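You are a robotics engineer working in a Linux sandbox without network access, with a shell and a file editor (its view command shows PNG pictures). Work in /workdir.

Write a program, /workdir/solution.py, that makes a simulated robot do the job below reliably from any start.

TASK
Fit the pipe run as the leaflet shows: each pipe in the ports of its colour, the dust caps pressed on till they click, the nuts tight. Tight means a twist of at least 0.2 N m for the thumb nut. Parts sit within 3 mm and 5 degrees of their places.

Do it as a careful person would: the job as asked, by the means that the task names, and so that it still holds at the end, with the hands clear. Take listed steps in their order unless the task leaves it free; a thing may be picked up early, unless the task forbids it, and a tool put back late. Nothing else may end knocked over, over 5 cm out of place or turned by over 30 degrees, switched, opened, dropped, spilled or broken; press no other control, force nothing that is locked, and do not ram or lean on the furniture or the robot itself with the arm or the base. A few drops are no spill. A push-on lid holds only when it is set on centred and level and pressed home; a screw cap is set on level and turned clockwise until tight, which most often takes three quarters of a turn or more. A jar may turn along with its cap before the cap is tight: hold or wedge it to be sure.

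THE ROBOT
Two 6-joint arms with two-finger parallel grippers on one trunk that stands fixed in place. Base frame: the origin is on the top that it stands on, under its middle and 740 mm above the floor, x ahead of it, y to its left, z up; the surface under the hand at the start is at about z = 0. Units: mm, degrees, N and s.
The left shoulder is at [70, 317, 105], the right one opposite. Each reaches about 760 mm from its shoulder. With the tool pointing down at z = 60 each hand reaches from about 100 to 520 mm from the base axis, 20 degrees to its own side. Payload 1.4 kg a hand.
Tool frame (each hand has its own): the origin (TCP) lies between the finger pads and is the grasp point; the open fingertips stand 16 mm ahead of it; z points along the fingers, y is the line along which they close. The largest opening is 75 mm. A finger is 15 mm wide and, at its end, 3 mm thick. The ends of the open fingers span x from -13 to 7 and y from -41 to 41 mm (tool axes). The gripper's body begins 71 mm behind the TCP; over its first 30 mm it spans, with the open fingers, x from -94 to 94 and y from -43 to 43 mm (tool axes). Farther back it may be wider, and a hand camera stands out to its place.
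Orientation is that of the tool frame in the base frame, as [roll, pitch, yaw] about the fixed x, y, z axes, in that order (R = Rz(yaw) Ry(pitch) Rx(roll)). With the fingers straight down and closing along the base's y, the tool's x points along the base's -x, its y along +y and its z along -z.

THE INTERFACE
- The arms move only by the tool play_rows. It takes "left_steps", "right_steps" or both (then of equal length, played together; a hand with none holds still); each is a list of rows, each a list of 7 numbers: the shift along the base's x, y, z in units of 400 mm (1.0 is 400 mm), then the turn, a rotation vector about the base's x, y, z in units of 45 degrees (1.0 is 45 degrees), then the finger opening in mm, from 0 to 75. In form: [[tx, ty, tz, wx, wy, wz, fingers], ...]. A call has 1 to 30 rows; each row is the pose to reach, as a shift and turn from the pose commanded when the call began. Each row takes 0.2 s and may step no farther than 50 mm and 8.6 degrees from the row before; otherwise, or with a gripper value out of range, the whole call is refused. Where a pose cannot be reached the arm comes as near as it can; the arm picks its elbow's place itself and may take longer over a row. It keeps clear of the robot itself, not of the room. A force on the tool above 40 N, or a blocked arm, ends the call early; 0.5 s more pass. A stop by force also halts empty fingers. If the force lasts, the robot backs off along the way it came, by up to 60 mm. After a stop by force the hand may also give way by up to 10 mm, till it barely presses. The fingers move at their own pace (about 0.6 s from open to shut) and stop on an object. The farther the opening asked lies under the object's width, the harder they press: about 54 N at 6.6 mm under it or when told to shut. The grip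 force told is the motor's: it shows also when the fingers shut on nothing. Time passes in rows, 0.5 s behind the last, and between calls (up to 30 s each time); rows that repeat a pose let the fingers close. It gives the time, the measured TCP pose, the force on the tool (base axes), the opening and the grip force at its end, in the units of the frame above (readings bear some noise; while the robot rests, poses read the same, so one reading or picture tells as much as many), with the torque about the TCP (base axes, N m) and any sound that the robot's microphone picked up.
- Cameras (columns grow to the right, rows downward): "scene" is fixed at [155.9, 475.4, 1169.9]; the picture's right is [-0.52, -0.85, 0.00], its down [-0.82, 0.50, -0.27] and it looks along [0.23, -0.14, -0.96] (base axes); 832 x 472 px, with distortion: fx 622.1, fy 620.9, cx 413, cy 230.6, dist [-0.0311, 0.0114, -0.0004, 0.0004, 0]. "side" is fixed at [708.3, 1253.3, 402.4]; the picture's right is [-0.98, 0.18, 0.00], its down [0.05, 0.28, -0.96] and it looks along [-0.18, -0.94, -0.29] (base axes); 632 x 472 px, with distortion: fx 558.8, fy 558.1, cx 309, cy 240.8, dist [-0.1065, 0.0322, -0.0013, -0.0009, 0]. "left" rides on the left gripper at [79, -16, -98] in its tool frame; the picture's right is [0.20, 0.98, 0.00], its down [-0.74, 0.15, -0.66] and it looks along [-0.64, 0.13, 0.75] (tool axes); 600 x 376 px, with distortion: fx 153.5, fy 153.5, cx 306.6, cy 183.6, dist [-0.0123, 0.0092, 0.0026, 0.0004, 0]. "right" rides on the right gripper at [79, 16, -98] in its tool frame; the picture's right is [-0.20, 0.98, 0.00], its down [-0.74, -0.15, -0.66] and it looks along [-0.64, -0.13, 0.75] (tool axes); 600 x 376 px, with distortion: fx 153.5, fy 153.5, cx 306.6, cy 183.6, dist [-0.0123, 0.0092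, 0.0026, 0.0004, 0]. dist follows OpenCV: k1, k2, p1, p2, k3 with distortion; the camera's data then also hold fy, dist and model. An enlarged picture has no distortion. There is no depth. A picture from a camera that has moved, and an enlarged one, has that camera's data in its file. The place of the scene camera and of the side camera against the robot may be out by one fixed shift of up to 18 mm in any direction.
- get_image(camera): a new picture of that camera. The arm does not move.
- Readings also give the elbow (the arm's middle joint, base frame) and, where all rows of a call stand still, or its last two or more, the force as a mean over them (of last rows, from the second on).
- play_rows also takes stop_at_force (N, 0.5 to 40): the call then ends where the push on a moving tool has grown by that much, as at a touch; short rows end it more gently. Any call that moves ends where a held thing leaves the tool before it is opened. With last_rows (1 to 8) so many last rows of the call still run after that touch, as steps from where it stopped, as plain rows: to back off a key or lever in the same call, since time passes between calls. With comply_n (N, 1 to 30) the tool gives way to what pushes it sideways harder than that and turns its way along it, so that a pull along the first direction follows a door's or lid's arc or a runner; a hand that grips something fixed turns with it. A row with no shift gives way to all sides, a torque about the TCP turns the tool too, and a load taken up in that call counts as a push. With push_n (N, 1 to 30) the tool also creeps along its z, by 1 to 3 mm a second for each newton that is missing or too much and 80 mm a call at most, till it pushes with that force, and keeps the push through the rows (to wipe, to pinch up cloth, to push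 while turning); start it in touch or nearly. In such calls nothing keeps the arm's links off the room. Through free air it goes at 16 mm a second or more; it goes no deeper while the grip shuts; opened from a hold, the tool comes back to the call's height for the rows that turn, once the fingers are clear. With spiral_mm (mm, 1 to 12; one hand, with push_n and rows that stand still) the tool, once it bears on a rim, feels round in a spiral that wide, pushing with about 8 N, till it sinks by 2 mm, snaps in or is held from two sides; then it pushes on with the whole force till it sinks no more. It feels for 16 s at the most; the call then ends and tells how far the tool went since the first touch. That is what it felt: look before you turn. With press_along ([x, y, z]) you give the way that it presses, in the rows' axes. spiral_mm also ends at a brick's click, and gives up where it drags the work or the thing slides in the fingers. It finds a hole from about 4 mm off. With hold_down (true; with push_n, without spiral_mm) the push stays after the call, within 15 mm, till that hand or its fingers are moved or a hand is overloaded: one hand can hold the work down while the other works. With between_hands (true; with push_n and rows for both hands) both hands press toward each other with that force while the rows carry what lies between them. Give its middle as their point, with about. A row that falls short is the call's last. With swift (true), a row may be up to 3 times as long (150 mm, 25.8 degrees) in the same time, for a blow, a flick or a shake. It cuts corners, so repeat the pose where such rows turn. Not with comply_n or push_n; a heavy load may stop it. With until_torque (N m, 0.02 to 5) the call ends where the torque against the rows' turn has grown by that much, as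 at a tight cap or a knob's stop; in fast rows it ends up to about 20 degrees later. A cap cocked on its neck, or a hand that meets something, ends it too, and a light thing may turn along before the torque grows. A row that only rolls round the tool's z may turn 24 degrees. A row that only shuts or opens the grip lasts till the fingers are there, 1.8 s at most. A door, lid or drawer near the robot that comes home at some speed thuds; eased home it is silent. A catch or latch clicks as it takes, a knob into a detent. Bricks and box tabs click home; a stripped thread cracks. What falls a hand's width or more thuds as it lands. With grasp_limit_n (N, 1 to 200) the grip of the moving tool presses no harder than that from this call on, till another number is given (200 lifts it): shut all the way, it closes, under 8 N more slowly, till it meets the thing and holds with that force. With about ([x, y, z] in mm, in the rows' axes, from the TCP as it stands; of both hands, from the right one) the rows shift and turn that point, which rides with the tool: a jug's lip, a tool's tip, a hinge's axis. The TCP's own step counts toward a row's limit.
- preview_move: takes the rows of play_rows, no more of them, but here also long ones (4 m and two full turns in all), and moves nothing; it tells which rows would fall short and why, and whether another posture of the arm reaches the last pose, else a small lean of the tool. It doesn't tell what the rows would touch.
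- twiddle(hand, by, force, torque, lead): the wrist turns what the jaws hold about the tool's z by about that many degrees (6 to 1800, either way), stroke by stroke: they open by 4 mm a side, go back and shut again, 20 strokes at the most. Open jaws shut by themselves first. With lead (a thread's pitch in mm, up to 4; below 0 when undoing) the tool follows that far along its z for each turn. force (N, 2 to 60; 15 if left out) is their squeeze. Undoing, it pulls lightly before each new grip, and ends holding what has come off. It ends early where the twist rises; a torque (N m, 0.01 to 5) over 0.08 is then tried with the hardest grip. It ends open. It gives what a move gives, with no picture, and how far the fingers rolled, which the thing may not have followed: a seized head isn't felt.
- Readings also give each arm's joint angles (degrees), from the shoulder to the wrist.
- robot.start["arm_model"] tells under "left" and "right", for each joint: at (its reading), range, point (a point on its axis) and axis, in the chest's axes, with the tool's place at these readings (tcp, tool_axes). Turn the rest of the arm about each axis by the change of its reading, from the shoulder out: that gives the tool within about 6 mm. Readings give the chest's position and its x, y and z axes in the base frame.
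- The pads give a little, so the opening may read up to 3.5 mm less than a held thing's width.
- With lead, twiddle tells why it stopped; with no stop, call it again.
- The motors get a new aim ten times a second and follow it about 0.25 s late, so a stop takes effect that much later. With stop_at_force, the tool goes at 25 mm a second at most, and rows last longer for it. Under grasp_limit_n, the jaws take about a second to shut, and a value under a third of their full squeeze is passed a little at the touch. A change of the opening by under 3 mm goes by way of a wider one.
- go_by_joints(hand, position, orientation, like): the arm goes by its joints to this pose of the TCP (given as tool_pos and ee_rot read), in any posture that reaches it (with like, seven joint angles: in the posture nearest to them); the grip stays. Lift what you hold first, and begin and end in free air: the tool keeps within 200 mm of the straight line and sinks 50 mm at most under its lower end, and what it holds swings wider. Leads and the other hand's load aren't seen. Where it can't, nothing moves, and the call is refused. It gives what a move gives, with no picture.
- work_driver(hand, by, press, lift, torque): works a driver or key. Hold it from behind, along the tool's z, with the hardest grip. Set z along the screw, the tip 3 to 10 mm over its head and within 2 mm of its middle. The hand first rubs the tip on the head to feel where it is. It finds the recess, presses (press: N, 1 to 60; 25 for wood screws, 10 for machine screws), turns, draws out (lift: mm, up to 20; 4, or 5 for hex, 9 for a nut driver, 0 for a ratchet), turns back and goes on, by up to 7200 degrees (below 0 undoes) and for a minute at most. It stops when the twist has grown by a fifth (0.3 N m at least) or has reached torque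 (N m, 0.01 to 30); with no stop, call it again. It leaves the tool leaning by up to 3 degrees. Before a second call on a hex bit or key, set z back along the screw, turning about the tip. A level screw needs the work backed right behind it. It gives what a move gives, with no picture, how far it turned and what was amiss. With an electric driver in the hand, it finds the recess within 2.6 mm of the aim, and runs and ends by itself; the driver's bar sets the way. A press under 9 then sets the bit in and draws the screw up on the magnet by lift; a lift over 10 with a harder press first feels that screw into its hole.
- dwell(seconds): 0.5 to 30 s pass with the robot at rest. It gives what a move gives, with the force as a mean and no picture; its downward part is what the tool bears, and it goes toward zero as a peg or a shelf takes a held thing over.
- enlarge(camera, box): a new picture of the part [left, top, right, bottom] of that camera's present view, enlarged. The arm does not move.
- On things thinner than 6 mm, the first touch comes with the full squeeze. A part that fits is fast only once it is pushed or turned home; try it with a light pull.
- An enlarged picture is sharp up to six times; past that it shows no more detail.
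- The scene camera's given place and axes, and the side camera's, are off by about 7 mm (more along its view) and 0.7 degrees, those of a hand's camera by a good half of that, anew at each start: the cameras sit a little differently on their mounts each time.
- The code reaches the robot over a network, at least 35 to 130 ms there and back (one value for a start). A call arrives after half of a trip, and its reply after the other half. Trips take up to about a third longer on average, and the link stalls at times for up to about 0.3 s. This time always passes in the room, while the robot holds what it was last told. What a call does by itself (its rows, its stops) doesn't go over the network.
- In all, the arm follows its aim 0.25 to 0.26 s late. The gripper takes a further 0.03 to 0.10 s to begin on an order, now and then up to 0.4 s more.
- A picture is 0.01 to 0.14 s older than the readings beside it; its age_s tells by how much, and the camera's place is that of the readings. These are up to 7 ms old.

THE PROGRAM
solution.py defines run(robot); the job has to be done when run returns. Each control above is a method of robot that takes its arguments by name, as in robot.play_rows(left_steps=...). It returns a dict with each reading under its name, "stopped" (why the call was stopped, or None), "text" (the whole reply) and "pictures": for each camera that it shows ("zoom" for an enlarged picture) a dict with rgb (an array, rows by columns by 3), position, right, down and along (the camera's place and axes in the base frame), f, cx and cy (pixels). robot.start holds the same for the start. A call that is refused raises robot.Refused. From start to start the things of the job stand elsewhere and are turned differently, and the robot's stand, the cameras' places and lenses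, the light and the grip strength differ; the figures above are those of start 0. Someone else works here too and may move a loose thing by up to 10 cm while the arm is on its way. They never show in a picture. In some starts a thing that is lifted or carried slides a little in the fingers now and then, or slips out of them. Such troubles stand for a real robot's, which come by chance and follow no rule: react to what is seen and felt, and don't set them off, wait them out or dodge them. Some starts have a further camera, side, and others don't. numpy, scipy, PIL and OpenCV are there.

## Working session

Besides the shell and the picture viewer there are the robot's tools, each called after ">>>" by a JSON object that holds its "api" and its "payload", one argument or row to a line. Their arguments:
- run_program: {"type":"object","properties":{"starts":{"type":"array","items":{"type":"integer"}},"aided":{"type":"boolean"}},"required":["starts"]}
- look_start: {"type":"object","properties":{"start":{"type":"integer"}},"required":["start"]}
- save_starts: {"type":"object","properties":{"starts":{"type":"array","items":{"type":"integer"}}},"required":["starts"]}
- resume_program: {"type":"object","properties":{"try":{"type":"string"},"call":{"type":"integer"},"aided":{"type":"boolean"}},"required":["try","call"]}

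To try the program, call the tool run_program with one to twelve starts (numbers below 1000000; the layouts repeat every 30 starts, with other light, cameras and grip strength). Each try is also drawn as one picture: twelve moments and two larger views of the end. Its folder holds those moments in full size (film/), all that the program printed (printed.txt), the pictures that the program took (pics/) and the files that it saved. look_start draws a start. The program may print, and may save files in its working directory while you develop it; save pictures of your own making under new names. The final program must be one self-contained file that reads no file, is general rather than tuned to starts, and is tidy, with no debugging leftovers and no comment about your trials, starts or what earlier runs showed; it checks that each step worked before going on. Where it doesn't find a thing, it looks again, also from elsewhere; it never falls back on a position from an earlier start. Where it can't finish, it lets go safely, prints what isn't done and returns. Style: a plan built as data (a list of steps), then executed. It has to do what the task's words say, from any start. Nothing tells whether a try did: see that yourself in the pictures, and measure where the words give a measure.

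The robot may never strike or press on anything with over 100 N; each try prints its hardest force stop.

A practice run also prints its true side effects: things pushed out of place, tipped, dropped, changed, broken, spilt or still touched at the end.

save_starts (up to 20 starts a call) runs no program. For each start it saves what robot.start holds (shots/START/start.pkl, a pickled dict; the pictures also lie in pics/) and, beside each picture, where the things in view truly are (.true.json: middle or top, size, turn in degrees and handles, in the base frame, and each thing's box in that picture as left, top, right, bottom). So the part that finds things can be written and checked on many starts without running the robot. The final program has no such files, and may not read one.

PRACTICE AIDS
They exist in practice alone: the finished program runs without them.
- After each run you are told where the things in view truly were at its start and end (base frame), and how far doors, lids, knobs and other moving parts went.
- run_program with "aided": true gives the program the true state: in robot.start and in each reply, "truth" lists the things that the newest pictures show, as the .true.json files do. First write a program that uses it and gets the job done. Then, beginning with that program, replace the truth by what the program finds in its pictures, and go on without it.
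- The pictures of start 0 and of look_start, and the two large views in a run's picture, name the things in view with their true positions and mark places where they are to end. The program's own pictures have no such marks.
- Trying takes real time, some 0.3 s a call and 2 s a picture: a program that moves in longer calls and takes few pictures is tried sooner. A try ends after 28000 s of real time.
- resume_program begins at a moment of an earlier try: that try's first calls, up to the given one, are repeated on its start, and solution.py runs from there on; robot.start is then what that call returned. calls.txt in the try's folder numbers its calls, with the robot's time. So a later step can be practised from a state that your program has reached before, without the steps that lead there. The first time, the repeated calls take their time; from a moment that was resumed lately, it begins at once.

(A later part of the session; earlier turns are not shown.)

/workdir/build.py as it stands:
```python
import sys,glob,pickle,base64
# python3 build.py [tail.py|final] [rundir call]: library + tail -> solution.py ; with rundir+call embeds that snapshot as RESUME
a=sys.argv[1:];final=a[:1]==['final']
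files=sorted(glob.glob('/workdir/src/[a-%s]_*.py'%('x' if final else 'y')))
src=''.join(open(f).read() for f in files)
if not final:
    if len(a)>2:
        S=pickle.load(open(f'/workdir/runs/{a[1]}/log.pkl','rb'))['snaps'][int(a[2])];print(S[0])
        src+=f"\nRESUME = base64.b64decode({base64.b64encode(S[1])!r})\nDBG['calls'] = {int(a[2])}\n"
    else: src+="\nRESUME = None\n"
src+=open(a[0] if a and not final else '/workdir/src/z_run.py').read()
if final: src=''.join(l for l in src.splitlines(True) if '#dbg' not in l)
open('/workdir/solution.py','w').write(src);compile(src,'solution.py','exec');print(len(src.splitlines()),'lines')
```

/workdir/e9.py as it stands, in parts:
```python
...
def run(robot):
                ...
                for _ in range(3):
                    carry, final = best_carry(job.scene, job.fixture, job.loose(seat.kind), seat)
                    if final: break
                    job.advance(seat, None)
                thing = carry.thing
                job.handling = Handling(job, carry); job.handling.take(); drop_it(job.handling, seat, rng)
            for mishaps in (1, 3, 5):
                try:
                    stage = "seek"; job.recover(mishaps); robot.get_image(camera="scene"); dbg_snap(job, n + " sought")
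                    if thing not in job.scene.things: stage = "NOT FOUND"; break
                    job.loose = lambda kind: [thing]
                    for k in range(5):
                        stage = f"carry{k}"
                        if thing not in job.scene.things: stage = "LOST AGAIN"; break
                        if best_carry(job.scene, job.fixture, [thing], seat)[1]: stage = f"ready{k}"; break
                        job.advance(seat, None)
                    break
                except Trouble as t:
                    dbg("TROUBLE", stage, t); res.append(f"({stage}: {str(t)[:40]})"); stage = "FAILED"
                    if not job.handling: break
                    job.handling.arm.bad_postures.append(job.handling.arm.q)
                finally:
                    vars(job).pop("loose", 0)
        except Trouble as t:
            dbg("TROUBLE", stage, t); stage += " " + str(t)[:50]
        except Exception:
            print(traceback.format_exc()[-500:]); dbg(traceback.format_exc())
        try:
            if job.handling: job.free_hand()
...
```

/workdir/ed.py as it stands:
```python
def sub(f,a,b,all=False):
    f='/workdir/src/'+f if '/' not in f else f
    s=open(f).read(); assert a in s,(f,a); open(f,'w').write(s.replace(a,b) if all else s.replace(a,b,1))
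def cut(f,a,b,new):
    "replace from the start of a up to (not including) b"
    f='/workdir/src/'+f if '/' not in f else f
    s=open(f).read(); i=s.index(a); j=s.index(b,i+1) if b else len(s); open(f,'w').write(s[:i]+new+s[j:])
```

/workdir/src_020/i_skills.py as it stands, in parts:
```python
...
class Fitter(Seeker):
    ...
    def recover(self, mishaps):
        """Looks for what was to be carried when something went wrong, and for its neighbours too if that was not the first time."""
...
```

>>> {"api": "run_program", "payload": {
  "starts": [121,122,128,129,131,134,137,139,123,125,126,132],
  "aided": true
}}

```text
start 121: the program ran to its end; ended at 241 s after 163 calls; force stops 0; side effects: none; picture: runs/021_start121/film.png
truly, at the start (base frame, mm): red banded pipe middle [342.0, 595.0, 27.0], turned 0.0 degrees; yellow banded pipe middle [226.0, 455.0, 23.0], turned 6.0 degrees; blue banded pipe middle [342.0, 558.0, 27.0], turned 0.0 degrees; green banded pipe middle [342.0, 669.0, 39.0], turned 0.0 degrees; purple banded pipe middle [342.0, 632.0, 39.0], turned 0.0 degrees; black clamp block middle [242.0, 0.0, 9.0], turned 178.0 degrees; black clamp block middle [401.0, 31.0, 9.0], turned -103.0 degrees; brown clamp block middle [135.0, -180.0, 12.0], turned -87.0 degrees; brown clamp block middle [419.0, 230.0, 12.0], turned 179.0 degrees; cream clamp block middle [84.0, 159.0, 8.0], turned -129.0 degrees; cream clamp block middle [358.0, -29.0, 8.0], turned -92.0 degrees; thumb nut middle [65.0, -57.0, 10.0], turned 111.0 degrees; thumb nut middle [391.0, -223.0, 10.0], turned -130.0 degrees; thumb nut middle [395.0, -96.0, 10.0], turned 103.0 degrees; thumb nut middle [569.0, -7.0, 10.0], turned 68.0 degrees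; dust cap middle [514.0, -92.0, 9.0], turned 143.0 degrees
truly, at the end (base frame, mm): red banded pipe middle [342.0, 595.0, 27.0], turned 0.0 degrees; yellow banded pipe middle [226.0, 455.0, 23.0], turned 6.0 degrees; blue banded pipe middle [379.0, 433.0, 25.0], turned -38.0 degrees; green banded pipe middle [342.0, 669.0, 39.0], turned 0.0 degrees; purple banded pipe middle [342.0, 632.0, 39.0], turned 0.0 degrees; black clamp block middle [242.0, 0.0, 9.0], turned 178.0 degrees; black clamp block middle [401.0, 30.0, 9.0], turned -102.0 degrees; brown clamp block middle [135.0, -180.0, 12.0], turned -87.0 degrees; brown clamp block middle [419.0, 230.0, 12.0], turned 179.0 degrees; cream clamp block middle [84.0, 159.0, 8.0], turned -129.0 degrees; cream clamp block middle [378.0, 77.0, 11.0], turned -133.0 degrees; thumb nut middle [65.0, -57.0, 10.0], turned 111.0 degrees; thumb nut middle [391.0, -223.0, 10.0], turned -130.0 degrees; thumb nut middle [269.0, 209.0, 25.0], turned 127.0 degrees; thumb nut middle [569.0, -7.0, 10.0], turned 68.0 degrees; dust cap middle [514.0, -92.0, 9.0], turned 143.0 degrees
nut:NOT FOUND@143[242. 229.]t0 cream:NOT FOUND@170[382. 107.]t0 blue:NOT FOUND@200[360. 370.]t1 cap:NOT FOUND@232[341. 102.]t0

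start 122: the program ran to its end; ended at 229 s after 156 calls; force stops 0; side effects: none; picture: runs/021_start122/film.png
truly, at the start (base frame, mm): red banded pipe middle [342.0, 95.0, 27.0], turned 0.0 degrees; yellow banded pipe middle [343.0, -41.0, 23.0], turned 174.0 degrees; blue banded pipe middle [342.0, 58.0, 27.0], turned 0.0 degrees; green banded pipe middle [342.0, 169.0, 39.0], turned 0.0 degrees; purple banded pipe middle [342.0, 132.0, 39.0], turned 0.0 degrees; black clamp block middle [204.0, -662.0, 9.0], turned -88.0 degrees; black clamp block middle [416.0, -499.0, 9.0], turned -28.0 degrees; brown clamp block middle [218.0, -466.0, 12.0], turned 45.0 degrees; brown clamp block middle [544.0, -615.0, 12.0], turned -39.0 degrees; cream clamp block middle [140.0, -561.0, 8.0], turned -99.0 degrees; cream clamp block middle [312.0, -510.0, 8.0], turned -8.0 degrees; thumb nut middle [454.0, -640.0, 10.0], turned 44.0 degrees; thumb nut middle [416.0, -760.0, 10.0], turned 134.0 degrees; thumb nut middle [322.0, -639.0, 10.0], turned -77.0 degrees; thumb nut middle [432.0, -325.0, 10.0], turned 32.0 degrees; dust cap middle [384.0, -704.0, 9.0], turned 5.0 degrees
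truly, at the end (base frame, mm): red banded pipe middle [342.0, 95.0, 27.0], turned 0.0 degrees; yellow banded pipe middle [343.0, -41.0, 23.0], turned 174.0 degrees; blue banded pipe middle [342.0, 58.0, 27.0], turned 0.0 degrees; green banded pipe middle [342.0, 169.0, 39.0], turned 0.0 degrees; purple banded pipe middle [342.0, -152.0, 41.0], turned -73.0 degrees; black clamp block middle [239.0, -616.0, 11.0], turned 40.0 degrees; black clamp block middle [416.0, -499.0, 9.0], turned -28.0 degrees; brown clamp block middle [218.0, -466.0, 12.0], turned 45.0 degrees; brown clamp block middle [544.0, -615.0, 12.0], turned -39.0 degrees; cream clamp block middle [140.0, -561.0, 8.0], turned -99.0 degrees; cream clamp block middle [312.0, -508.0, 8.0], turned -8.0 degrees; thumb nut middle [454.0, -640.0, 10.0], turned 44.0 degrees; thumb nut middle [416.0, -760.0, 10.0], turned 134.0 degrees; thumb nut middle [325.0, -642.0, 10.0], turned -81.0 degrees; thumb nut middle [269.0, -179.0, 50.0], turned 60.0 degrees; dust cap middle [384.0, -704.0, 9.0], turned 5.0 degrees
purple:NOT FOUND@119[ 321. -220.]t1 cap:NOT FOUND@166[ 253. -396.]t0 black:NOT FOUND@189[ 281. -577.]t2 nut:NOT FOUND@219[ 249. -175.]t0

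start 128: the program ran to its end; ended at 295 s after 188 calls; force stops 0; side effects: none; picture: runs/021_start128/film.png
truly, at the start (base frame, mm): red banded pipe middle [342.0, 395.0, 27.0], turned 0.0 degrees; yellow banded pipe middle [342.0, 321.0, 27.0], turned 0.0 degrees; blue banded pipe middle [342.0, 358.0, 27.0], turned 0.0 degrees; green banded pipe middle [342.0, 469.0, 39.0], turned 0.0 degrees; purple banded pipe middle [342.0, 432.0, 39.0], turned 0.0 degrees; black clamp block middle [265.0, -149.0, 9.0], turned -90.0 degrees; black clamp block middle [422.0, -166.0, 9.0], turned -86.0 degrees; brown clamp block middle [189.0, -197.0, 12.0], turned -94.0 degrees; brown clamp block middle [412.0, -352.0, 12.0], turned -111.0 degrees; cream clamp block middle [343.0, -528.0, 8.0], turned -112.0 degrees; cream clamp block middle [490.0, -237.0, 8.0], turned -96.0 degrees; thumb nut middle [234.0, -411.0, 10.0], turned 113.0 degrees; thumb nut middle [586.0, -170.0, 10.0], turned -9.0 degrees; thumb nut middle [300.0, -366.0, 10.0], turned 46.0 degrees; thumb nut middle [173.0, -372.0, 10.0], turned -38.0 degrees; dust cap middle [304.0, -192.0, 9.0], turned 69.0 degrees
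truly, at the end (base frame, mm): red banded pipe middle [295.0, 191.0, 29.0], turned -64.0 degrees; yellow banded pipe middle [342.0, 321.0, 27.0], turned 0.0 degrees; blue banded pipe middle [342.0, 358.0, 27.0], turned 0.0 degrees; green banded pipe middle [342.0, 469.0, 39.0], turned 0.0 degrees; purple banded pipe middle [342.0, 432.0, 39.0], turned 0.0 degrees; black clamp block middle [265.0, -149.0, 9.0], turned -90.0 degrees; black clamp block middle [423.0, -161.0, 9.0], turned -91.0 degrees; brown clamp block middle [189.0, -197.0, 12.0], turned -94.0 degrees; brown clamp block middle [438.0, -197.0, 11.0], turned 89.0 degrees; cream clamp block middle [343.0, -528.0, 8.0], turned -112.0 degrees; cream clamp block middle [490.0, -239.0, 8.0], turned -95.0 degrees; thumb nut middle [341.0, -283.0, 10.0], turned 157.0 degrees; thumb nut middle [586.0, -170.0, 10.0], turned -9.0 degrees; thumb nut middle [300.0, -366.0, 10.0], turned 46.0 degrees; thumb nut middle [173.0, -372.0, 10.0], turned -38.0 degrees; dust cap middle [302.0, -188.0, 9.0], turned 68.0 degrees
nut:NOT FOUND@195[ 342. -240.]t0 cap:NOT FOUND@224[ 344. -197.]t0 brown:NOT FOUND@249[ 411. -161.]t2 red:NOT FOUND@286[288. 132.]t0

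start 129: the program ran to its end; ended at 243 s after 153 calls; force stops 0; side effects: none; picture: runs/021_start129/film.png
truly, at the start (base frame, mm): red banded pipe middle [248.0, 618.0, 23.0], turned -159.0 degrees; yellow banded pipe middle [342.0, 371.0, 27.0], turned 0.0 degrees; blue banded pipe middle [330.0, 269.0, 25.0], turned 148.0 degrees; green banded pipe middle [342.0, 519.0, 39.0], turned 0.0 degrees; purple banded pipe middle [342.0, 482.0, 39.0], turned 0.0 degrees; black clamp block middle [424.0, -410.0, 9.0], turned 116.0 degrees; black clamp block middle [470.0, -109.0, 9.0], turned 88.0 degrees; brown clamp block middle [249.0, -378.0, 12.0], turned 1.0 degrees; brown clamp block middle [589.0, -217.0, 12.0], turned -90.0 degrees; cream clamp block middle [125.0, 0.0, 8.0], turned -13.0 degrees; cream clamp block middle [310.0, -167.0, 8.0], turned 120.0 degrees; thumb nut middle [451.0, -301.0, 10.0], turned -65.0 degrees; thumb nut middle [195.0, 109.0, 10.0], turned 67.0 degrees; thumb nut middle [444.0, -47.0, 10.0], turned -66.0 degrees; thumb nut middle [346.0, -67.0, 10.0], turned -50.0 degrees; dust cap middle [337.0, -288.0, 9.0], turned -2.0 degrees
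truly, at the end (base frame, mm): red banded pipe middle [248.0, 618.0, 23.0], turned -159.0 degrees; yellow banded pipe middle [342.0, 371.0, 27.0], turned 0.0 degrees; blue banded pipe middle [416.0, 231.0, 33.0], turned 131.0 degrees; green banded pipe middle [342.0, 519.0, 39.0], turned 0.0 degrees; purple banded pipe middle [342.0, 482.0, 39.0], turned 0.0 degrees; black clamp block middle [424.0, -410.0, 9.0], turned 116.0 degrees; black clamp block middle [164.0, 61.0, 9.0], turned -180.0 degrees; brown clamp block middle [249.0, -378.0, 12.0], turned 1.0 degrees; brown clamp block middle [589.0, -217.0, 12.0], turned -90.0 degrees; cream clamp block middle [123.0, 0.0, 8.0], turned -12.0 degrees; cream clamp block middle [310.0, -167.0, 8.0], turned 120.0 degrees; thumb nut middle [451.0, -301.0, 10.0], turned -65.0 degrees; thumb nut middle [186.0, 138.0, 10.0], turned 137.0 degrees; thumb nut middle [444.0, -47.0, 10.0], turned -66.0 degrees; thumb nut middle [326.0, -29.0, 44.0], turned -38.0 degrees; dust cap middle [337.0, -288.0, 9.0], turned -2.0 degrees
nut:NOT FOUND@124[297.  12.]t1 blue:NOT FOUND@155[344. 157.]t1 cap:NOT FOUND@192[240. 275.]t0 black:NOT FOUND@234[282.  54.]t33

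start 131: the program ran to its end; ended at 194 s after 134 calls; force stops 0; side effects: none; picture: runs/021_start131/film.png
truly, at the start (base frame, mm): red banded pipe middle [331.0, 858.0, 23.0], turned 22.0 degrees; yellow banded pipe middle [241.0, 496.0, 25.0], turned 53.0 degrees; blue banded pipe middle [342.0, 658.0, 27.0], turned 0.0 degrees; green banded pipe middle [342.0, 769.0, 39.0], turned 0.0 degrees; purple banded pipe middle [342.0, 732.0, 39.0], turned 0.0 degrees; black clamp block middle [261.0, 143.0, 9.0], turned -89.0 degrees; black clamp block middle [446.0, 139.0, 9.0], turned -89.0 degrees; brown clamp block middle [36.0, 136.0, 12.0], turned -131.0 degrees; brown clamp block middle [447.0, 97.0, 12.0], turned -91.0 degrees; cream clamp block middle [214.0, 13.0, 8.0], turned -14.0 degrees; cream clamp block middle [409.0, -45.0, 8.0], turned 95.0 degrees; thumb nut middle [321.0, -117.0, 10.0], turned -31.0 degrees; thumb nut middle [176.0, -101.0, 10.0], turned 115.0 degrees; thumb nut middle [585.0, 14.0, 10.0], turned 141.0 degrees; thumb nut middle [185.0, 283.0, 10.0], turned -3.0 degrees; dust cap middle [180.0, 237.0, 9.0], turned 118.0 degrees
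truly, at the end (base frame, mm): red banded pipe middle [331.0, 858.0, 23.0], turned 22.0 degrees; yellow banded pipe middle [241.0, 496.0, 25.0], turned 53.0 degrees; blue banded pipe middle [342.0, 658.0, 27.0], turned 0.0 degrees; green banded pipe middle [342.0, 769.0, 39.0], turned 0.0 degrees; purple banded pipe middle [370.0, 688.0, 22.0], turned 14.0 degrees; black clamp block middle [261.0, 143.0, 9.0], turned -89.0 degrees; black clamp block middle [446.0, 138.0, 9.0], turned -88.0 degrees; brown clamp block middle [324.0, 385.0, 24.0], turned -76.0 degrees; brown clamp block middle [447.0, 97.0, 12.0], turned -91.0 degrees; cream clamp block middle [214.0, 13.0, 8.0], turned -14.0 degrees; cream clamp block middle [409.0, -45.0, 8.0], turned 95.0 degrees; thumb nut middle [321.0, -117.0, 10.0], turned -31.0 degrees; thumb nut middle [390.0, 183.0, 10.0], turned 170.0 degrees; thumb nut middle [585.0, 14.0, 10.0], turned 141.0 degrees; thumb nut middle [185.0, 283.0, 10.0], turned -3.0 degrees; dust cap middle [180.0, 237.0, 9.0], turned 118.0 degrees
brown:NOT FOUND@93[304. 422.]t0 cap:NOT FOUND@127[323. 208.]t0 nut:NOT FOUND@162[360. 333.]t0 purple:NOT FOUND@188[401. 594.]t7

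start 134: the program ran to its end; ended at 216 s after 143 calls; force stops 0; side effects: none; picture: runs/021_start134/film.png
truly, at the start (base frame, mm): red banded pipe middle [342.0, 195.0, 27.0], turned 0.0 degrees; yellow banded pipe middle [342.0, 121.0, 27.0], turned 0.0 degrees; blue banded pipe middle [344.0, 52.0, 25.0], turned 172.0 degrees; green banded pipe middle [342.0, 269.0, 39.0], turned 0.0 degrees; purple banded pipe middle [342.0, 232.0, 39.0], turned 0.0 degrees; black clamp block middle [162.0, -306.0, 9.0], turned -161.0 degrees; black clamp block middle [440.0, -124.0, 9.0], turned -22.0 degrees; brown clamp block middle [257.0, -402.0, 12.0], turned -90.0 degrees; brown clamp block middle [425.0, -348.0, 12.0], turned -2.0 degrees; cream clamp block middle [228.0, -468.0, 8.0], turned -92.0 degrees; cream clamp block middle [448.0, -610.0, 8.0], turned -83.0 degrees; thumb nut middle [311.0, -548.0, 10.0], turned 161.0 degrees; thumb nut middle [451.0, -222.0, 10.0], turned -1.0 degrees; thumb nut middle [110.0, -447.0, 10.0], turned -17.0 degrees; thumb nut middle [417.0, -525.0, 10.0], turned 28.0 degrees; dust cap middle [123.0, -533.0, 9.0], turned 83.0 degrees
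truly, at the end (base frame, mm): red banded pipe middle [342.0, 198.0, 27.0], turned 0.0 degrees; yellow banded pipe middle [342.0, 121.0, 27.0], turned 0.0 degrees; blue banded pipe middle [345.0, 56.0, 25.0], turned 168.0 degrees; green banded pipe middle [395.0, 70.0, 37.0], turned -46.0 degrees; purple banded pipe middle [342.0, 232.0, 39.0], turned 0.0 degrees; black clamp block middle [162.0, -306.0, 9.0], turned -161.0 degrees; black clamp block middle [440.0, -124.0, 9.0], turned -22.0 degrees; brown clamp block middle [257.0, -402.0, 12.0], turned -90.0 degrees; brown clamp block middle [425.0, -348.0, 12.0], turned -2.0 degrees; cream clamp block middle [228.0, -468.0, 8.0], turned -92.0 degrees; cream clamp block middle [448.0, -610.0, 8.0], turned -83.0 degrees; thumb nut middle [346.0, -414.0, 10.0], turned -9.0 degrees; thumb nut middle [451.0, -222.0, 10.0], turned -1.0 degrees; thumb nut middle [110.0, -447.0, 10.0], turned -17.0 degrees; thumb nut middle [417.0, -525.0, 10.0], turned 28.0 degrees; dust cap middle [247.0, -444.0, 9.0], turned -166.0 degrees
nut:NOT FOUND@112[ 421. -366.]t0 green:NOT FOUND@149[354. -12.]t1 cap:NOT FOUND@187[ 249. -394.]t0 black:take something is in the way of the fingers at the blac@204[ 437. -125.]t0

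start 137: the program ran to its end; ended at 236 s after 162 calls; force stops 0; side effects: none; picture: runs/021_start137/film.png
truly, at the start (base frame, mm): red banded pipe middle [342.0, 395.0, 27.0], turned 0.0 degrees; yellow banded pipe middle [342.0, 321.0, 27.0], turned 0.0 degrees; blue banded pipe middle [342.0, 358.0, 27.0], turned 0.0 degrees; green banded pipe middle [342.0, 469.0, 39.0], turned 0.0 degrees; purple banded pipe middle [342.0, 432.0, 39.0], turned 0.0 degrees; black clamp block middle [217.0, -468.0, 9.0], turned 141.0 degrees; black clamp block middle [419.0, 15.0, 9.0], turned 5.0 degrees; brown clamp block middle [55.0, -150.0, 12.0], turned -162.0 degrees; brown clamp block middle [329.0, -135.0, 12.0], turned 101.0 degrees; cream clamp block middle [393.0, -235.0, 8.0], turned -73.0 degrees; cream clamp block middle [310.0, -353.0, 8.0], turned 92.0 degrees; thumb nut middle [279.0, -233.0, 10.0], turned 11.0 degrees; thumb nut middle [208.0, -135.0, 10.0], turned -154.0 degrees; thumb nut middle [209.0, -379.0, 10.0], turned 95.0 degrees; thumb nut middle [520.0, -350.0, 10.0], turned -30.0 degrees; dust cap middle [150.0, -1.0, 9.0], turned 100.0 degrees
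truly, at the end (base frame, mm): red banded pipe middle [342.0, 395.0, 27.0], turned 0.0 degrees; yellow banded pipe middle [342.0, 321.0, 27.0], turned 0.0 degrees; blue banded pipe middle [342.0, 361.0, 27.0], turned 0.0 degrees; green banded pipe middle [376.0, 220.0, 43.0], turned -56.0 degrees; purple banded pipe middle [342.0, 432.0, 39.0], turned 0.0 degrees; black clamp block middle [217.0, -468.0, 9.0], turned 141.0 degrees; black clamp block middle [419.0, 15.0, 9.0], turned 5.0 degrees; brown clamp block middle [55.0, -150.0, 12.0], turned -162.0 degrees; brown clamp block middle [314.0, 4.0, 24.0], turned 90.0 degrees; cream clamp block middle [393.0, -235.0, 8.0], turned -73.0 degrees; cream clamp block middle [310.0, -353.0, 8.0], turned 92.0 degrees; thumb nut middle [366.0, -154.0, 14.0], turned 10.0 degrees; thumb nut middle [208.0, -135.0, 10.0], turned -154.0 degrees; thumb nut middle [209.0, -379.0, 10.0], turned 95.0 degrees; thumb nut middle [520.0, -350.0, 10.0], turned -30.0 degrees; dust cap middle [127.0, 55.0, 9.0], turned 139.0 degrees
cap:NOT FOUND@134[238.  83.]t4 nut:NOT FOUND@166[366. -55.]t0 brown:NOT FOUND@192[303.  27.]t0 green:NOT FOUND@227[341. 136.]t6

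start 139: the program ran to its end; ended at 229 s after 151 calls; force stops 0; side effects: none; picture: runs/021_start139/film.png
truly, at the start (base frame, mm): red banded pipe middle [342.0, 395.0, 27.0], turned 0.0 degrees; yellow banded pipe middle [342.0, 321.0, 27.0], turned 0.0 degrees; blue banded pipe middle [342.0, 358.0, 27.0], turned 0.0 degrees; green banded pipe middle [342.0, 469.0, 39.0], turned 0.0 degrees; purple banded pipe middle [342.0, 432.0, 39.0], turned 0.0 degrees; black clamp block middle [426.0, 2.0, 9.0], turned -1.0 degrees; black clamp block middle [545.0, -305.0, 9.0], turned -119.0 degrees; brown clamp block middle [149.0, -61.0, 12.0], turned -40.0 degrees; brown clamp block middle [492.0, -180.0, 12.0], turned -95.0 degrees; cream clamp block middle [212.0, -192.0, 8.0], turned -47.0 degrees; cream clamp block middle [422.0, -500.0, 8.0], turned -58.0 degrees; thumb nut middle [104.0, -154.0, 10.0], turned -16.0 degrees; thumb nut middle [164.0, -388.0, 10.0], turned -77.0 degrees; thumb nut middle [527.0, -416.0, 10.0], turned -52.0 degrees; thumb nut middle [243.0, -278.0, 10.0], turned 9.0 degrees; dust cap middle [382.0, -300.0, 9.0], turned 21.0 degrees
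truly, at the end (base frame, mm): red banded pipe middle [342.0, 395.0, 27.0], turned 0.0 degrees; yellow banded pipe middle [342.0, 321.0, 27.0], turned 0.0 degrees; blue banded pipe middle [342.0, 358.0, 27.0], turned 0.0 degrees; green banded pipe middle [342.0, 469.0, 39.0], turned 0.0 degrees; purple banded pipe middle [341.0, 386.0, 51.0], turned -12.0 degrees; black clamp block middle [426.0, 2.0, 9.0], turned -1.0 degrees; black clamp block middle [545.0, -305.0, 9.0], turned -119.0 degrees; brown clamp block middle [102.0, -297.0, 11.0], turned -43.0 degrees; brown clamp block middle [492.0, -180.0, 12.0], turned -95.0 degrees; cream clamp block middle [221.0, -203.0, 8.0], turned -23.0 degrees; cream clamp block middle [422.0, -500.0, 8.0], turned -58.0 degrees; thumb nut middle [74.0, -178.0, 14.0], turned -66.0 degrees; thumb nut middle [164.0, -388.0, 10.0], turned -77.0 degrees; thumb nut middle [527.0, -416.0, 10.0], turned -52.0 degrees; thumb nut middle [369.0, 6.0, 24.0], turned 66.0 degrees; dust cap middle [382.0, -300.0, 9.0], turned 21.0 degrees
brown:NOT FOUND@120[284.  24.]t2 cap:NOT FOUND@161[263. -78.]t0 nut:NOT FOUND@189[365.  40.]t0 purple:NOT FOUND@222[345. 324.]t2

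start 123: the program ran to its end; ended at 341 s after 209 calls; force stops 0; side effects: none; picture: runs/021_start123/film.png
truly, at the start (base frame, mm): red banded pipe middle [429.0, 243.0, 23.0], turned 163.0 degrees; yellow banded pipe middle [257.0, -54.0, 25.0], turned -156.0 degrees; blue banded pipe middle [342.0, 58.0, 27.0], turned 0.0 degrees; green banded pipe middle [342.0, 169.0, 39.0], turned 0.0 degrees; purple banded pipe middle [342.0, 132.0, 39.0], turned 0.0 degrees; black clamp block middle [261.0, -469.0, 9.0], turned -110.0 degrees; black clamp block middle [320.0, -590.0, 9.0], turned 180.0 degrees; brown clamp block middle [101.0, -427.0, 12.0], turned -104.0 degrees; brown clamp block middle [450.0, -532.0, 12.0], turned -94.0 degrees; cream clamp block middle [143.0, -569.0, 8.0], turned 20.0 degrees; cream clamp block middle [507.0, -653.0, 8.0], turned -149.0 degrees; thumb nut middle [414.0, -707.0, 10.0], turned 152.0 degrees; thumb nut middle [342.0, -706.0, 10.0], turned 92.0 degrees; thumb nut middle [182.0, -286.0, 10.0], turned -157.0 degrees; thumb nut middle [422.0, -400.0, 10.0], turned -28.0 degrees; dust cap middle [152.0, -674.0, 9.0], turned 24.0 degrees
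truly, at the end (base frame, mm): red banded pipe middle [429.0, 243.0, 23.0], turned 163.0 degrees; yellow banded pipe middle [346.0, 358.0, 23.0], turned -173.0 degrees; blue banded pipe middle [342.0, 61.0, 27.0], turned 0.0 degrees; green banded pipe middle [342.0, 169.0, 39.0], turned 0.0 degrees; purple banded pipe middle [400.0, -39.0, 46.0], turned -42.0 degrees; black clamp block middle [261.0, -469.0, 9.0], turned -110.0 degrees; black clamp block middle [320.0, -590.0, 9.0], turned 180.0 degrees; brown clamp block middle [101.0, -427.0, 12.0], turned -104.0 degrees; brown clamp block middle [450.0, -532.0, 12.0], turned -94.0 degrees; cream clamp block middle [192.0, -545.0, 8.0], turned 30.0 degrees; cream clamp block middle [507.0, -653.0, 8.0], turned -149.0 degrees; thumb nut middle [414.0, -707.0, 10.0], turned 152.0 degrees; thumb nut middle [342.0, -706.0, 10.0], turned 92.0 degrees; thumb nut middle [182.0, -286.0, 10.0], turned -157.0 degrees; thumb nut middle [482.0, -269.0, 10.0], turned -15.0 degrees; dust cap middle [152.0, -674.0, 9.0], turned 24.0 degrees
nut:NOT FOUND@153[ 380. -216.]t0 purple:NOT FOUND@187[ 344. -143.]t3 cream:NOT FOUND@215[ 227. -511.]t0 cap:NOT FOUND@331[ 317. -185.]t1

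start 125: the program ran to its end; ended at 281 s after 172 calls; force stops 0; side effects: none; picture: runs/021_start125/film.png
truly, at the start (base frame, mm): red banded pipe middle [326.0, 159.0, 24.0], turned -12.0 degrees; yellow banded pipe middle [342.0, 221.0, 27.0], turned 0.0 degrees; blue banded pipe middle [342.0, 258.0, 27.0], turned 0.0 degrees; green banded pipe middle [342.0, 369.0, 39.0], turned 0.0 degrees; purple banded pipe middle [342.0, 332.0, 39.0], turned 0.0 degrees; black clamp block middle [435.0, -21.0, 9.0], turned -174.0 degrees; black clamp block middle [423.0, -248.0, 9.0], turned -90.0 degrees; brown clamp block middle [318.0, -349.0, 12.0], turned 171.0 degrees; brown clamp block middle [449.0, -292.0, 12.0], turned -85.0 degrees; cream clamp block middle [154.0, -490.0, 8.0], turned 28.0 degrees; cream clamp block middle [72.0, -131.0, 8.0], turned -60.0 degrees; thumb nut middle [443.0, -161.0, 10.0], turned 71.0 degrees; thumb nut middle [122.0, -232.0, 10.0], turned -27.0 degrees; thumb nut middle [245.0, -254.0, 10.0], turned -93.0 degrees; thumb nut middle [525.0, -395.0, 10.0], turned -108.0 degrees; dust cap middle [444.0, -208.0, 9.0], turned -123.0 degrees
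truly, at the end (base frame, mm): red banded pipe middle [326.0, 159.0, 24.0], turned -12.0 degrees; yellow banded pipe middle [342.0, 221.0, 27.0], turned 0.0 degrees; blue banded pipe middle [310.0, -5.0, 43.0], turned -96.0 degrees; green banded pipe middle [342.0, 369.0, 39.0], turned 0.0 degrees; purple banded pipe middle [342.0, 332.0, 39.0], turned 0.0 degrees; black clamp block middle [435.0, -21.0, 9.0], turned -174.0 degrees; black clamp block middle [423.0, -248.0, 9.0], turned -90.0 degrees; brown clamp block middle [318.0, -349.0, 12.0], turned 171.0 degrees; brown clamp block middle [449.0, -292.0, 12.0], turned -85.0 degrees; cream clamp block middle [309.0, -89.0, 20.0], turned 90.0 degrees; cream clamp block middle [72.0, -131.0, 8.0], turned -60.0 degrees; thumb nut middle [443.0, -161.0, 10.0], turned 71.0 degrees; thumb nut middle [122.0, -232.0, 10.0], turned -27.0 degrees; thumb nut middle [288.0, -135.0, 44.0], turned -157.0 degrees; thumb nut middle [525.0, -395.0, 10.0], turned -108.0 degrees; dust cap middle [444.0, -208.0, 9.0], turned -123.0 degrees
cream:NOT FOUND@157[307. -62.]t0 blue:NOT FOUND@197[331. -19.]t0 nut:NOT FOUND@231[354. -80.]t1 cap:NOT FOUND@270[ 380. -128.]t1

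start 126: the program ran to its end; ended at 265 s after 164 calls; force stops 0; side effects: none; picture: runs/021_start126/film.png
truly, at the start (base frame, mm): red banded pipe middle [342.0, 445.0, 27.0], turned 0.0 degrees; yellow banded pipe middle [323.0, 621.0, 23.0], turned 159.0 degrees; blue banded pipe middle [280.0, 315.0, 23.0], turned -178.0 degrees; green banded pipe middle [342.0, 519.0, 39.0], turned 0.0 degrees; purple banded pipe middle [342.0, 482.0, 39.0], turned 0.0 degrees; black clamp block middle [265.0, -93.0, 9.0], turned -85.0 degrees; black clamp block middle [434.0, -109.0, 9.0], turned -91.0 degrees; brown clamp block middle [355.0, -412.0, 12.0], turned -113.0 degrees; brown clamp block middle [455.0, -157.0, 12.0], turned 87.0 degrees; cream clamp block middle [261.0, -190.0, 8.0], turned 79.0 degrees; cream clamp block middle [529.0, -209.0, 8.0], turned -91.0 degrees; thumb nut middle [165.0, -36.0, 10.0], turned -35.0 degrees; thumb nut middle [380.0, -286.0, 10.0], turned 28.0 degrees; thumb nut middle [634.0, -202.0, 10.0], turned 5.0 degrees; thumb nut middle [57.0, -160.0, 10.0], turned -105.0 degrees; dust cap middle [503.0, -273.0, 9.0], turned -122.0 degrees
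truly, at the end (base frame, mm): red banded pipe middle [342.0, 445.0, 27.0], turned 0.0 degrees; yellow banded pipe middle [323.0, 621.0, 23.0], turned 159.0 degrees; blue banded pipe middle [280.0, 315.0, 23.0], turned -178.0 degrees; green banded pipe middle [347.0, 296.0, 32.0], turned -34.0 degrees; purple banded pipe middle [342.0, 482.0, 39.0], turned 0.0 degrees; black clamp block middle [265.0, -93.0, 9.0], turned -85.0 degrees; black clamp block middle [434.0, -109.0, 9.0], turned -91.0 degrees; brown clamp block middle [355.0, -412.0, 12.0], turned -113.0 degrees; brown clamp block middle [455.0, -157.0, 12.0], turned 87.0 degrees; cream clamp block middle [318.0, 141.0, 51.0], turned 23.0 degrees; cream clamp block middle [529.0, -209.0, 8.0], turned -91.0 degrees; thumb nut middle [46.0, -13.0, 10.0], turned -54.0 degrees; thumb nut middle [380.0, -286.0, 10.0], turned 28.0 degrees; thumb nut middle [634.0, -202.0, 10.0], turned 5.0 degrees; thumb nut middle [57.0, -160.0, 10.0], turned -105.0 degrees; dust cap middle [503.0, -273.0, 9.0], turned -122.0 degrees
green:NOT FOUND@134[349. 257.]t8 nut:NOT FOUND@162[246.  78.]t0 cap:NOT FOUND@204[241. -27.]t0 cream:NOT FOUND@257[309. 156.]t3

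start 132: the program ran to its end; ended at 319 s after 223 calls; force stops 0; side effects: none; picture: runs/021_start132/film.png
truly, at the start (base frame, mm): red banded pipe middle [333.0, 681.0, 23.0], turned 5.0 degrees; yellow banded pipe middle [442.0, 178.0, 23.0], turned -99.0 degrees; blue banded pipe middle [342.0, 458.0, 27.0], turned 0.0 degrees; green banded pipe middle [342.0, 569.0, 39.0], turned 0.0 degrees; purple banded pipe middle [342.0, 532.0, 39.0], turned 0.0 degrees; black clamp block middle [159.0, -359.0, 9.0], turned -11.0 degrees; black clamp block middle [393.0, -17.0, 9.0], turned -90.0 degrees; brown clamp block middle [274.0, -349.0, 12.0], turned 57.0 degrees; brown clamp block middle [403.0, -91.0, 12.0], turned 93.0 degrees; cream clamp block middle [132.0, 15.0, 8.0], turned -57.0 degrees; cream clamp block middle [396.0, -176.0, 8.0], turned -58.0 degrees; thumb nut middle [280.0, -265.0, 10.0], turned 91.0 degrees; thumb nut middle [565.0, -209.0, 10.0], turned 116.0 degrees; thumb nut middle [531.0, -348.0, 10.0], turned 78.0 degrees; thumb nut middle [171.0, -81.0, 10.0], turned 61.0 degrees; dust cap middle [248.0, -116.0, 9.0], turned 63.0 degrees
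truly, at the end (base frame, mm): red banded pipe middle [333.0, 681.0, 23.0], turned 5.0 degrees; yellow banded pipe middle [463.0, 174.0, 6.0], turned -94.0 degrees; blue banded pipe middle [342.0, 458.0, 27.0], turned 0.0 degrees; green banded pipe middle [342.0, 569.0, 39.0], turned 0.0 degrees; purple banded pipe middle [315.0, 184.0, 43.0], turned -56.0 degrees; black clamp block middle [159.0, -359.0, 9.0], turned -11.0 degrees; black clamp block middle [393.0, -17.0, 9.0], turned -90.0 degrees; brown clamp block middle [274.0, -349.0, 12.0], turned 57.0 degrees; brown clamp block middle [403.0, -91.0, 12.0], turned 93.0 degrees; cream clamp block middle [156.0, 40.0, 8.0], turned -27.0 degrees; cream clamp block middle [396.0, -176.0, 8.0], turned -58.0 degrees; thumb nut middle [280.0, -266.0, 10.0], turned 93.0 degrees; thumb nut middle [565.0, -209.0, 10.0], turned 116.0 degrees; thumb nut middle [531.0, -348.0, 10.0], turned 78.0 degrees; thumb nut middle [257.0, -247.0, 13.0], turned 94.0 degrees; dust cap middle [263.0, -147.0, 9.0], turned 77.0 degrees
purple:NOT FOUND@218[319. 176.]t0 cream:NOT FOUND@250[218.  48.]t1 nut:NOT FOUND@278[251.  38.]t0 cap:NOT FOUND@309[330. -12.]t0
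```

```bash
cd /workdir; grep -A4 DROPPED runs/021_start121/log.txt | cut -c1-130 | head -12; grep -n "doubted" e9.py src/i_skills.py | cut -c1-150; grep -h "anchor\|ANCHOR" runs/021*/log.txt | cut -c1-120 | head -20; grep -B9 "in the way" runs/021_start134/log.txt | cut -c1-140 | head -14
```

```text
[98 140s] DROPPED thumb nut [242. 229. 137.] 23 24
[101 143s] SNAP nut sought
[101 143s] RESULT nut:NOT FOUND@143[242. 229.]t0
[101 143s] SNAP cream
[101 143s] plan cream block 0 direct left 2.65 first None
--
[118 167s] DROPPED cream block [382. 107. 112.] 8 25
[121 170s] SNAP cream sought
[121 170s] RESULT cream:NOT FOUND@170[382. 107.]t0
[121 170s] SNAP blue
[121 170s] plan blue pipe 0 direct left 2.70 first None
--
src/i_skills.py:433:    handling, doubted = None, ()
src/i_skills.py:454:        self.doubted = self.loose(seat.kind)
src/i_skills.py:455:        carry, final = best_carry(self.scene, self.fixture, self.doubted, seat)
src/i_skills.py:458:        self.handling, self.doubted = Handling(self, carry), [carry.thing]
src/i_skills.py:465:        self.handling, self.doubted = None, ()
src/i_skills.py:504:        doubted, self.doubted = self.doubted, ()
src/i_skills.py:505:        for thing in doubted:
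src/i_skills.py:508:                if part not in doubted and part.parent is None and np.linalg.norm(part.where()[:3, 3] - thing.where()[:3, 3]) < 13
[125 187s] SNAP cap sought
[125 187s] RESULT cap:NOT FOUND@187[ 249. -394.]t0
[125 187s] SNAP black
[125 187s] plan black block 0 direct right 3.35 first None
[129 194s] correct r black block pic [129] ok sup 0.59 n 117 moved [-3.  -0.7 -1.1  0.   0.1 -0.3] at [ 437. -126.   -1.]
[131 196s] correct r black block pic [131] ok sup 0.64 n 176 moved [ 1.2  0.7  0.3 -0.3  0.1  0.1] at [ 437. -124.    0.]
[132 198s] grasp miss [6.52 2.64 8.78] push 1.91
[133 199s] grasp miss [3.22 2.78 5.36] push 5.54
[134 200s] grasp miss [4.54 3.8  4.78] push 7.08
[134 200s] TROUBLE take something is in the way of the fingers at the black block
[136 204s] RESULT black:take something is in the way of the fingers at the blac@204[ 437. -125.]t0
```

```bash
cd /workdir && python3 - <<'E'
from ed import sub
sub('e9.py','stage = "seek"; job.recover(mishaps);','stage = "seek"; job.doubted = [thing] if job.handling or mishaps > 1 else (); job.recover(mishaps);')
sub('e9.py','''                    if not job.handling: break
                    job.handling.arm.bad_postures.append(job.handling.arm.q)''','''                    if job.handling: job.handling.arm.bad_postures.append(job.handling.arm.q)''')
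E
python3 build.py e9.py
```

```text
2827 linesTraceback (most recent call last):
  File "<stdin>", line 2, in <module>
  File "/workdir/ed.py", line 3, in sub
    s=open(f).read(); assert a in s,(f,a); open(f,'w').write(s.replace(a,b) if all else s.replace(a,b,1))
      ~~~~^^^
FileNotFoundError: [Errno 2] No such file or directory: '/workdir/src/e9.py'
```

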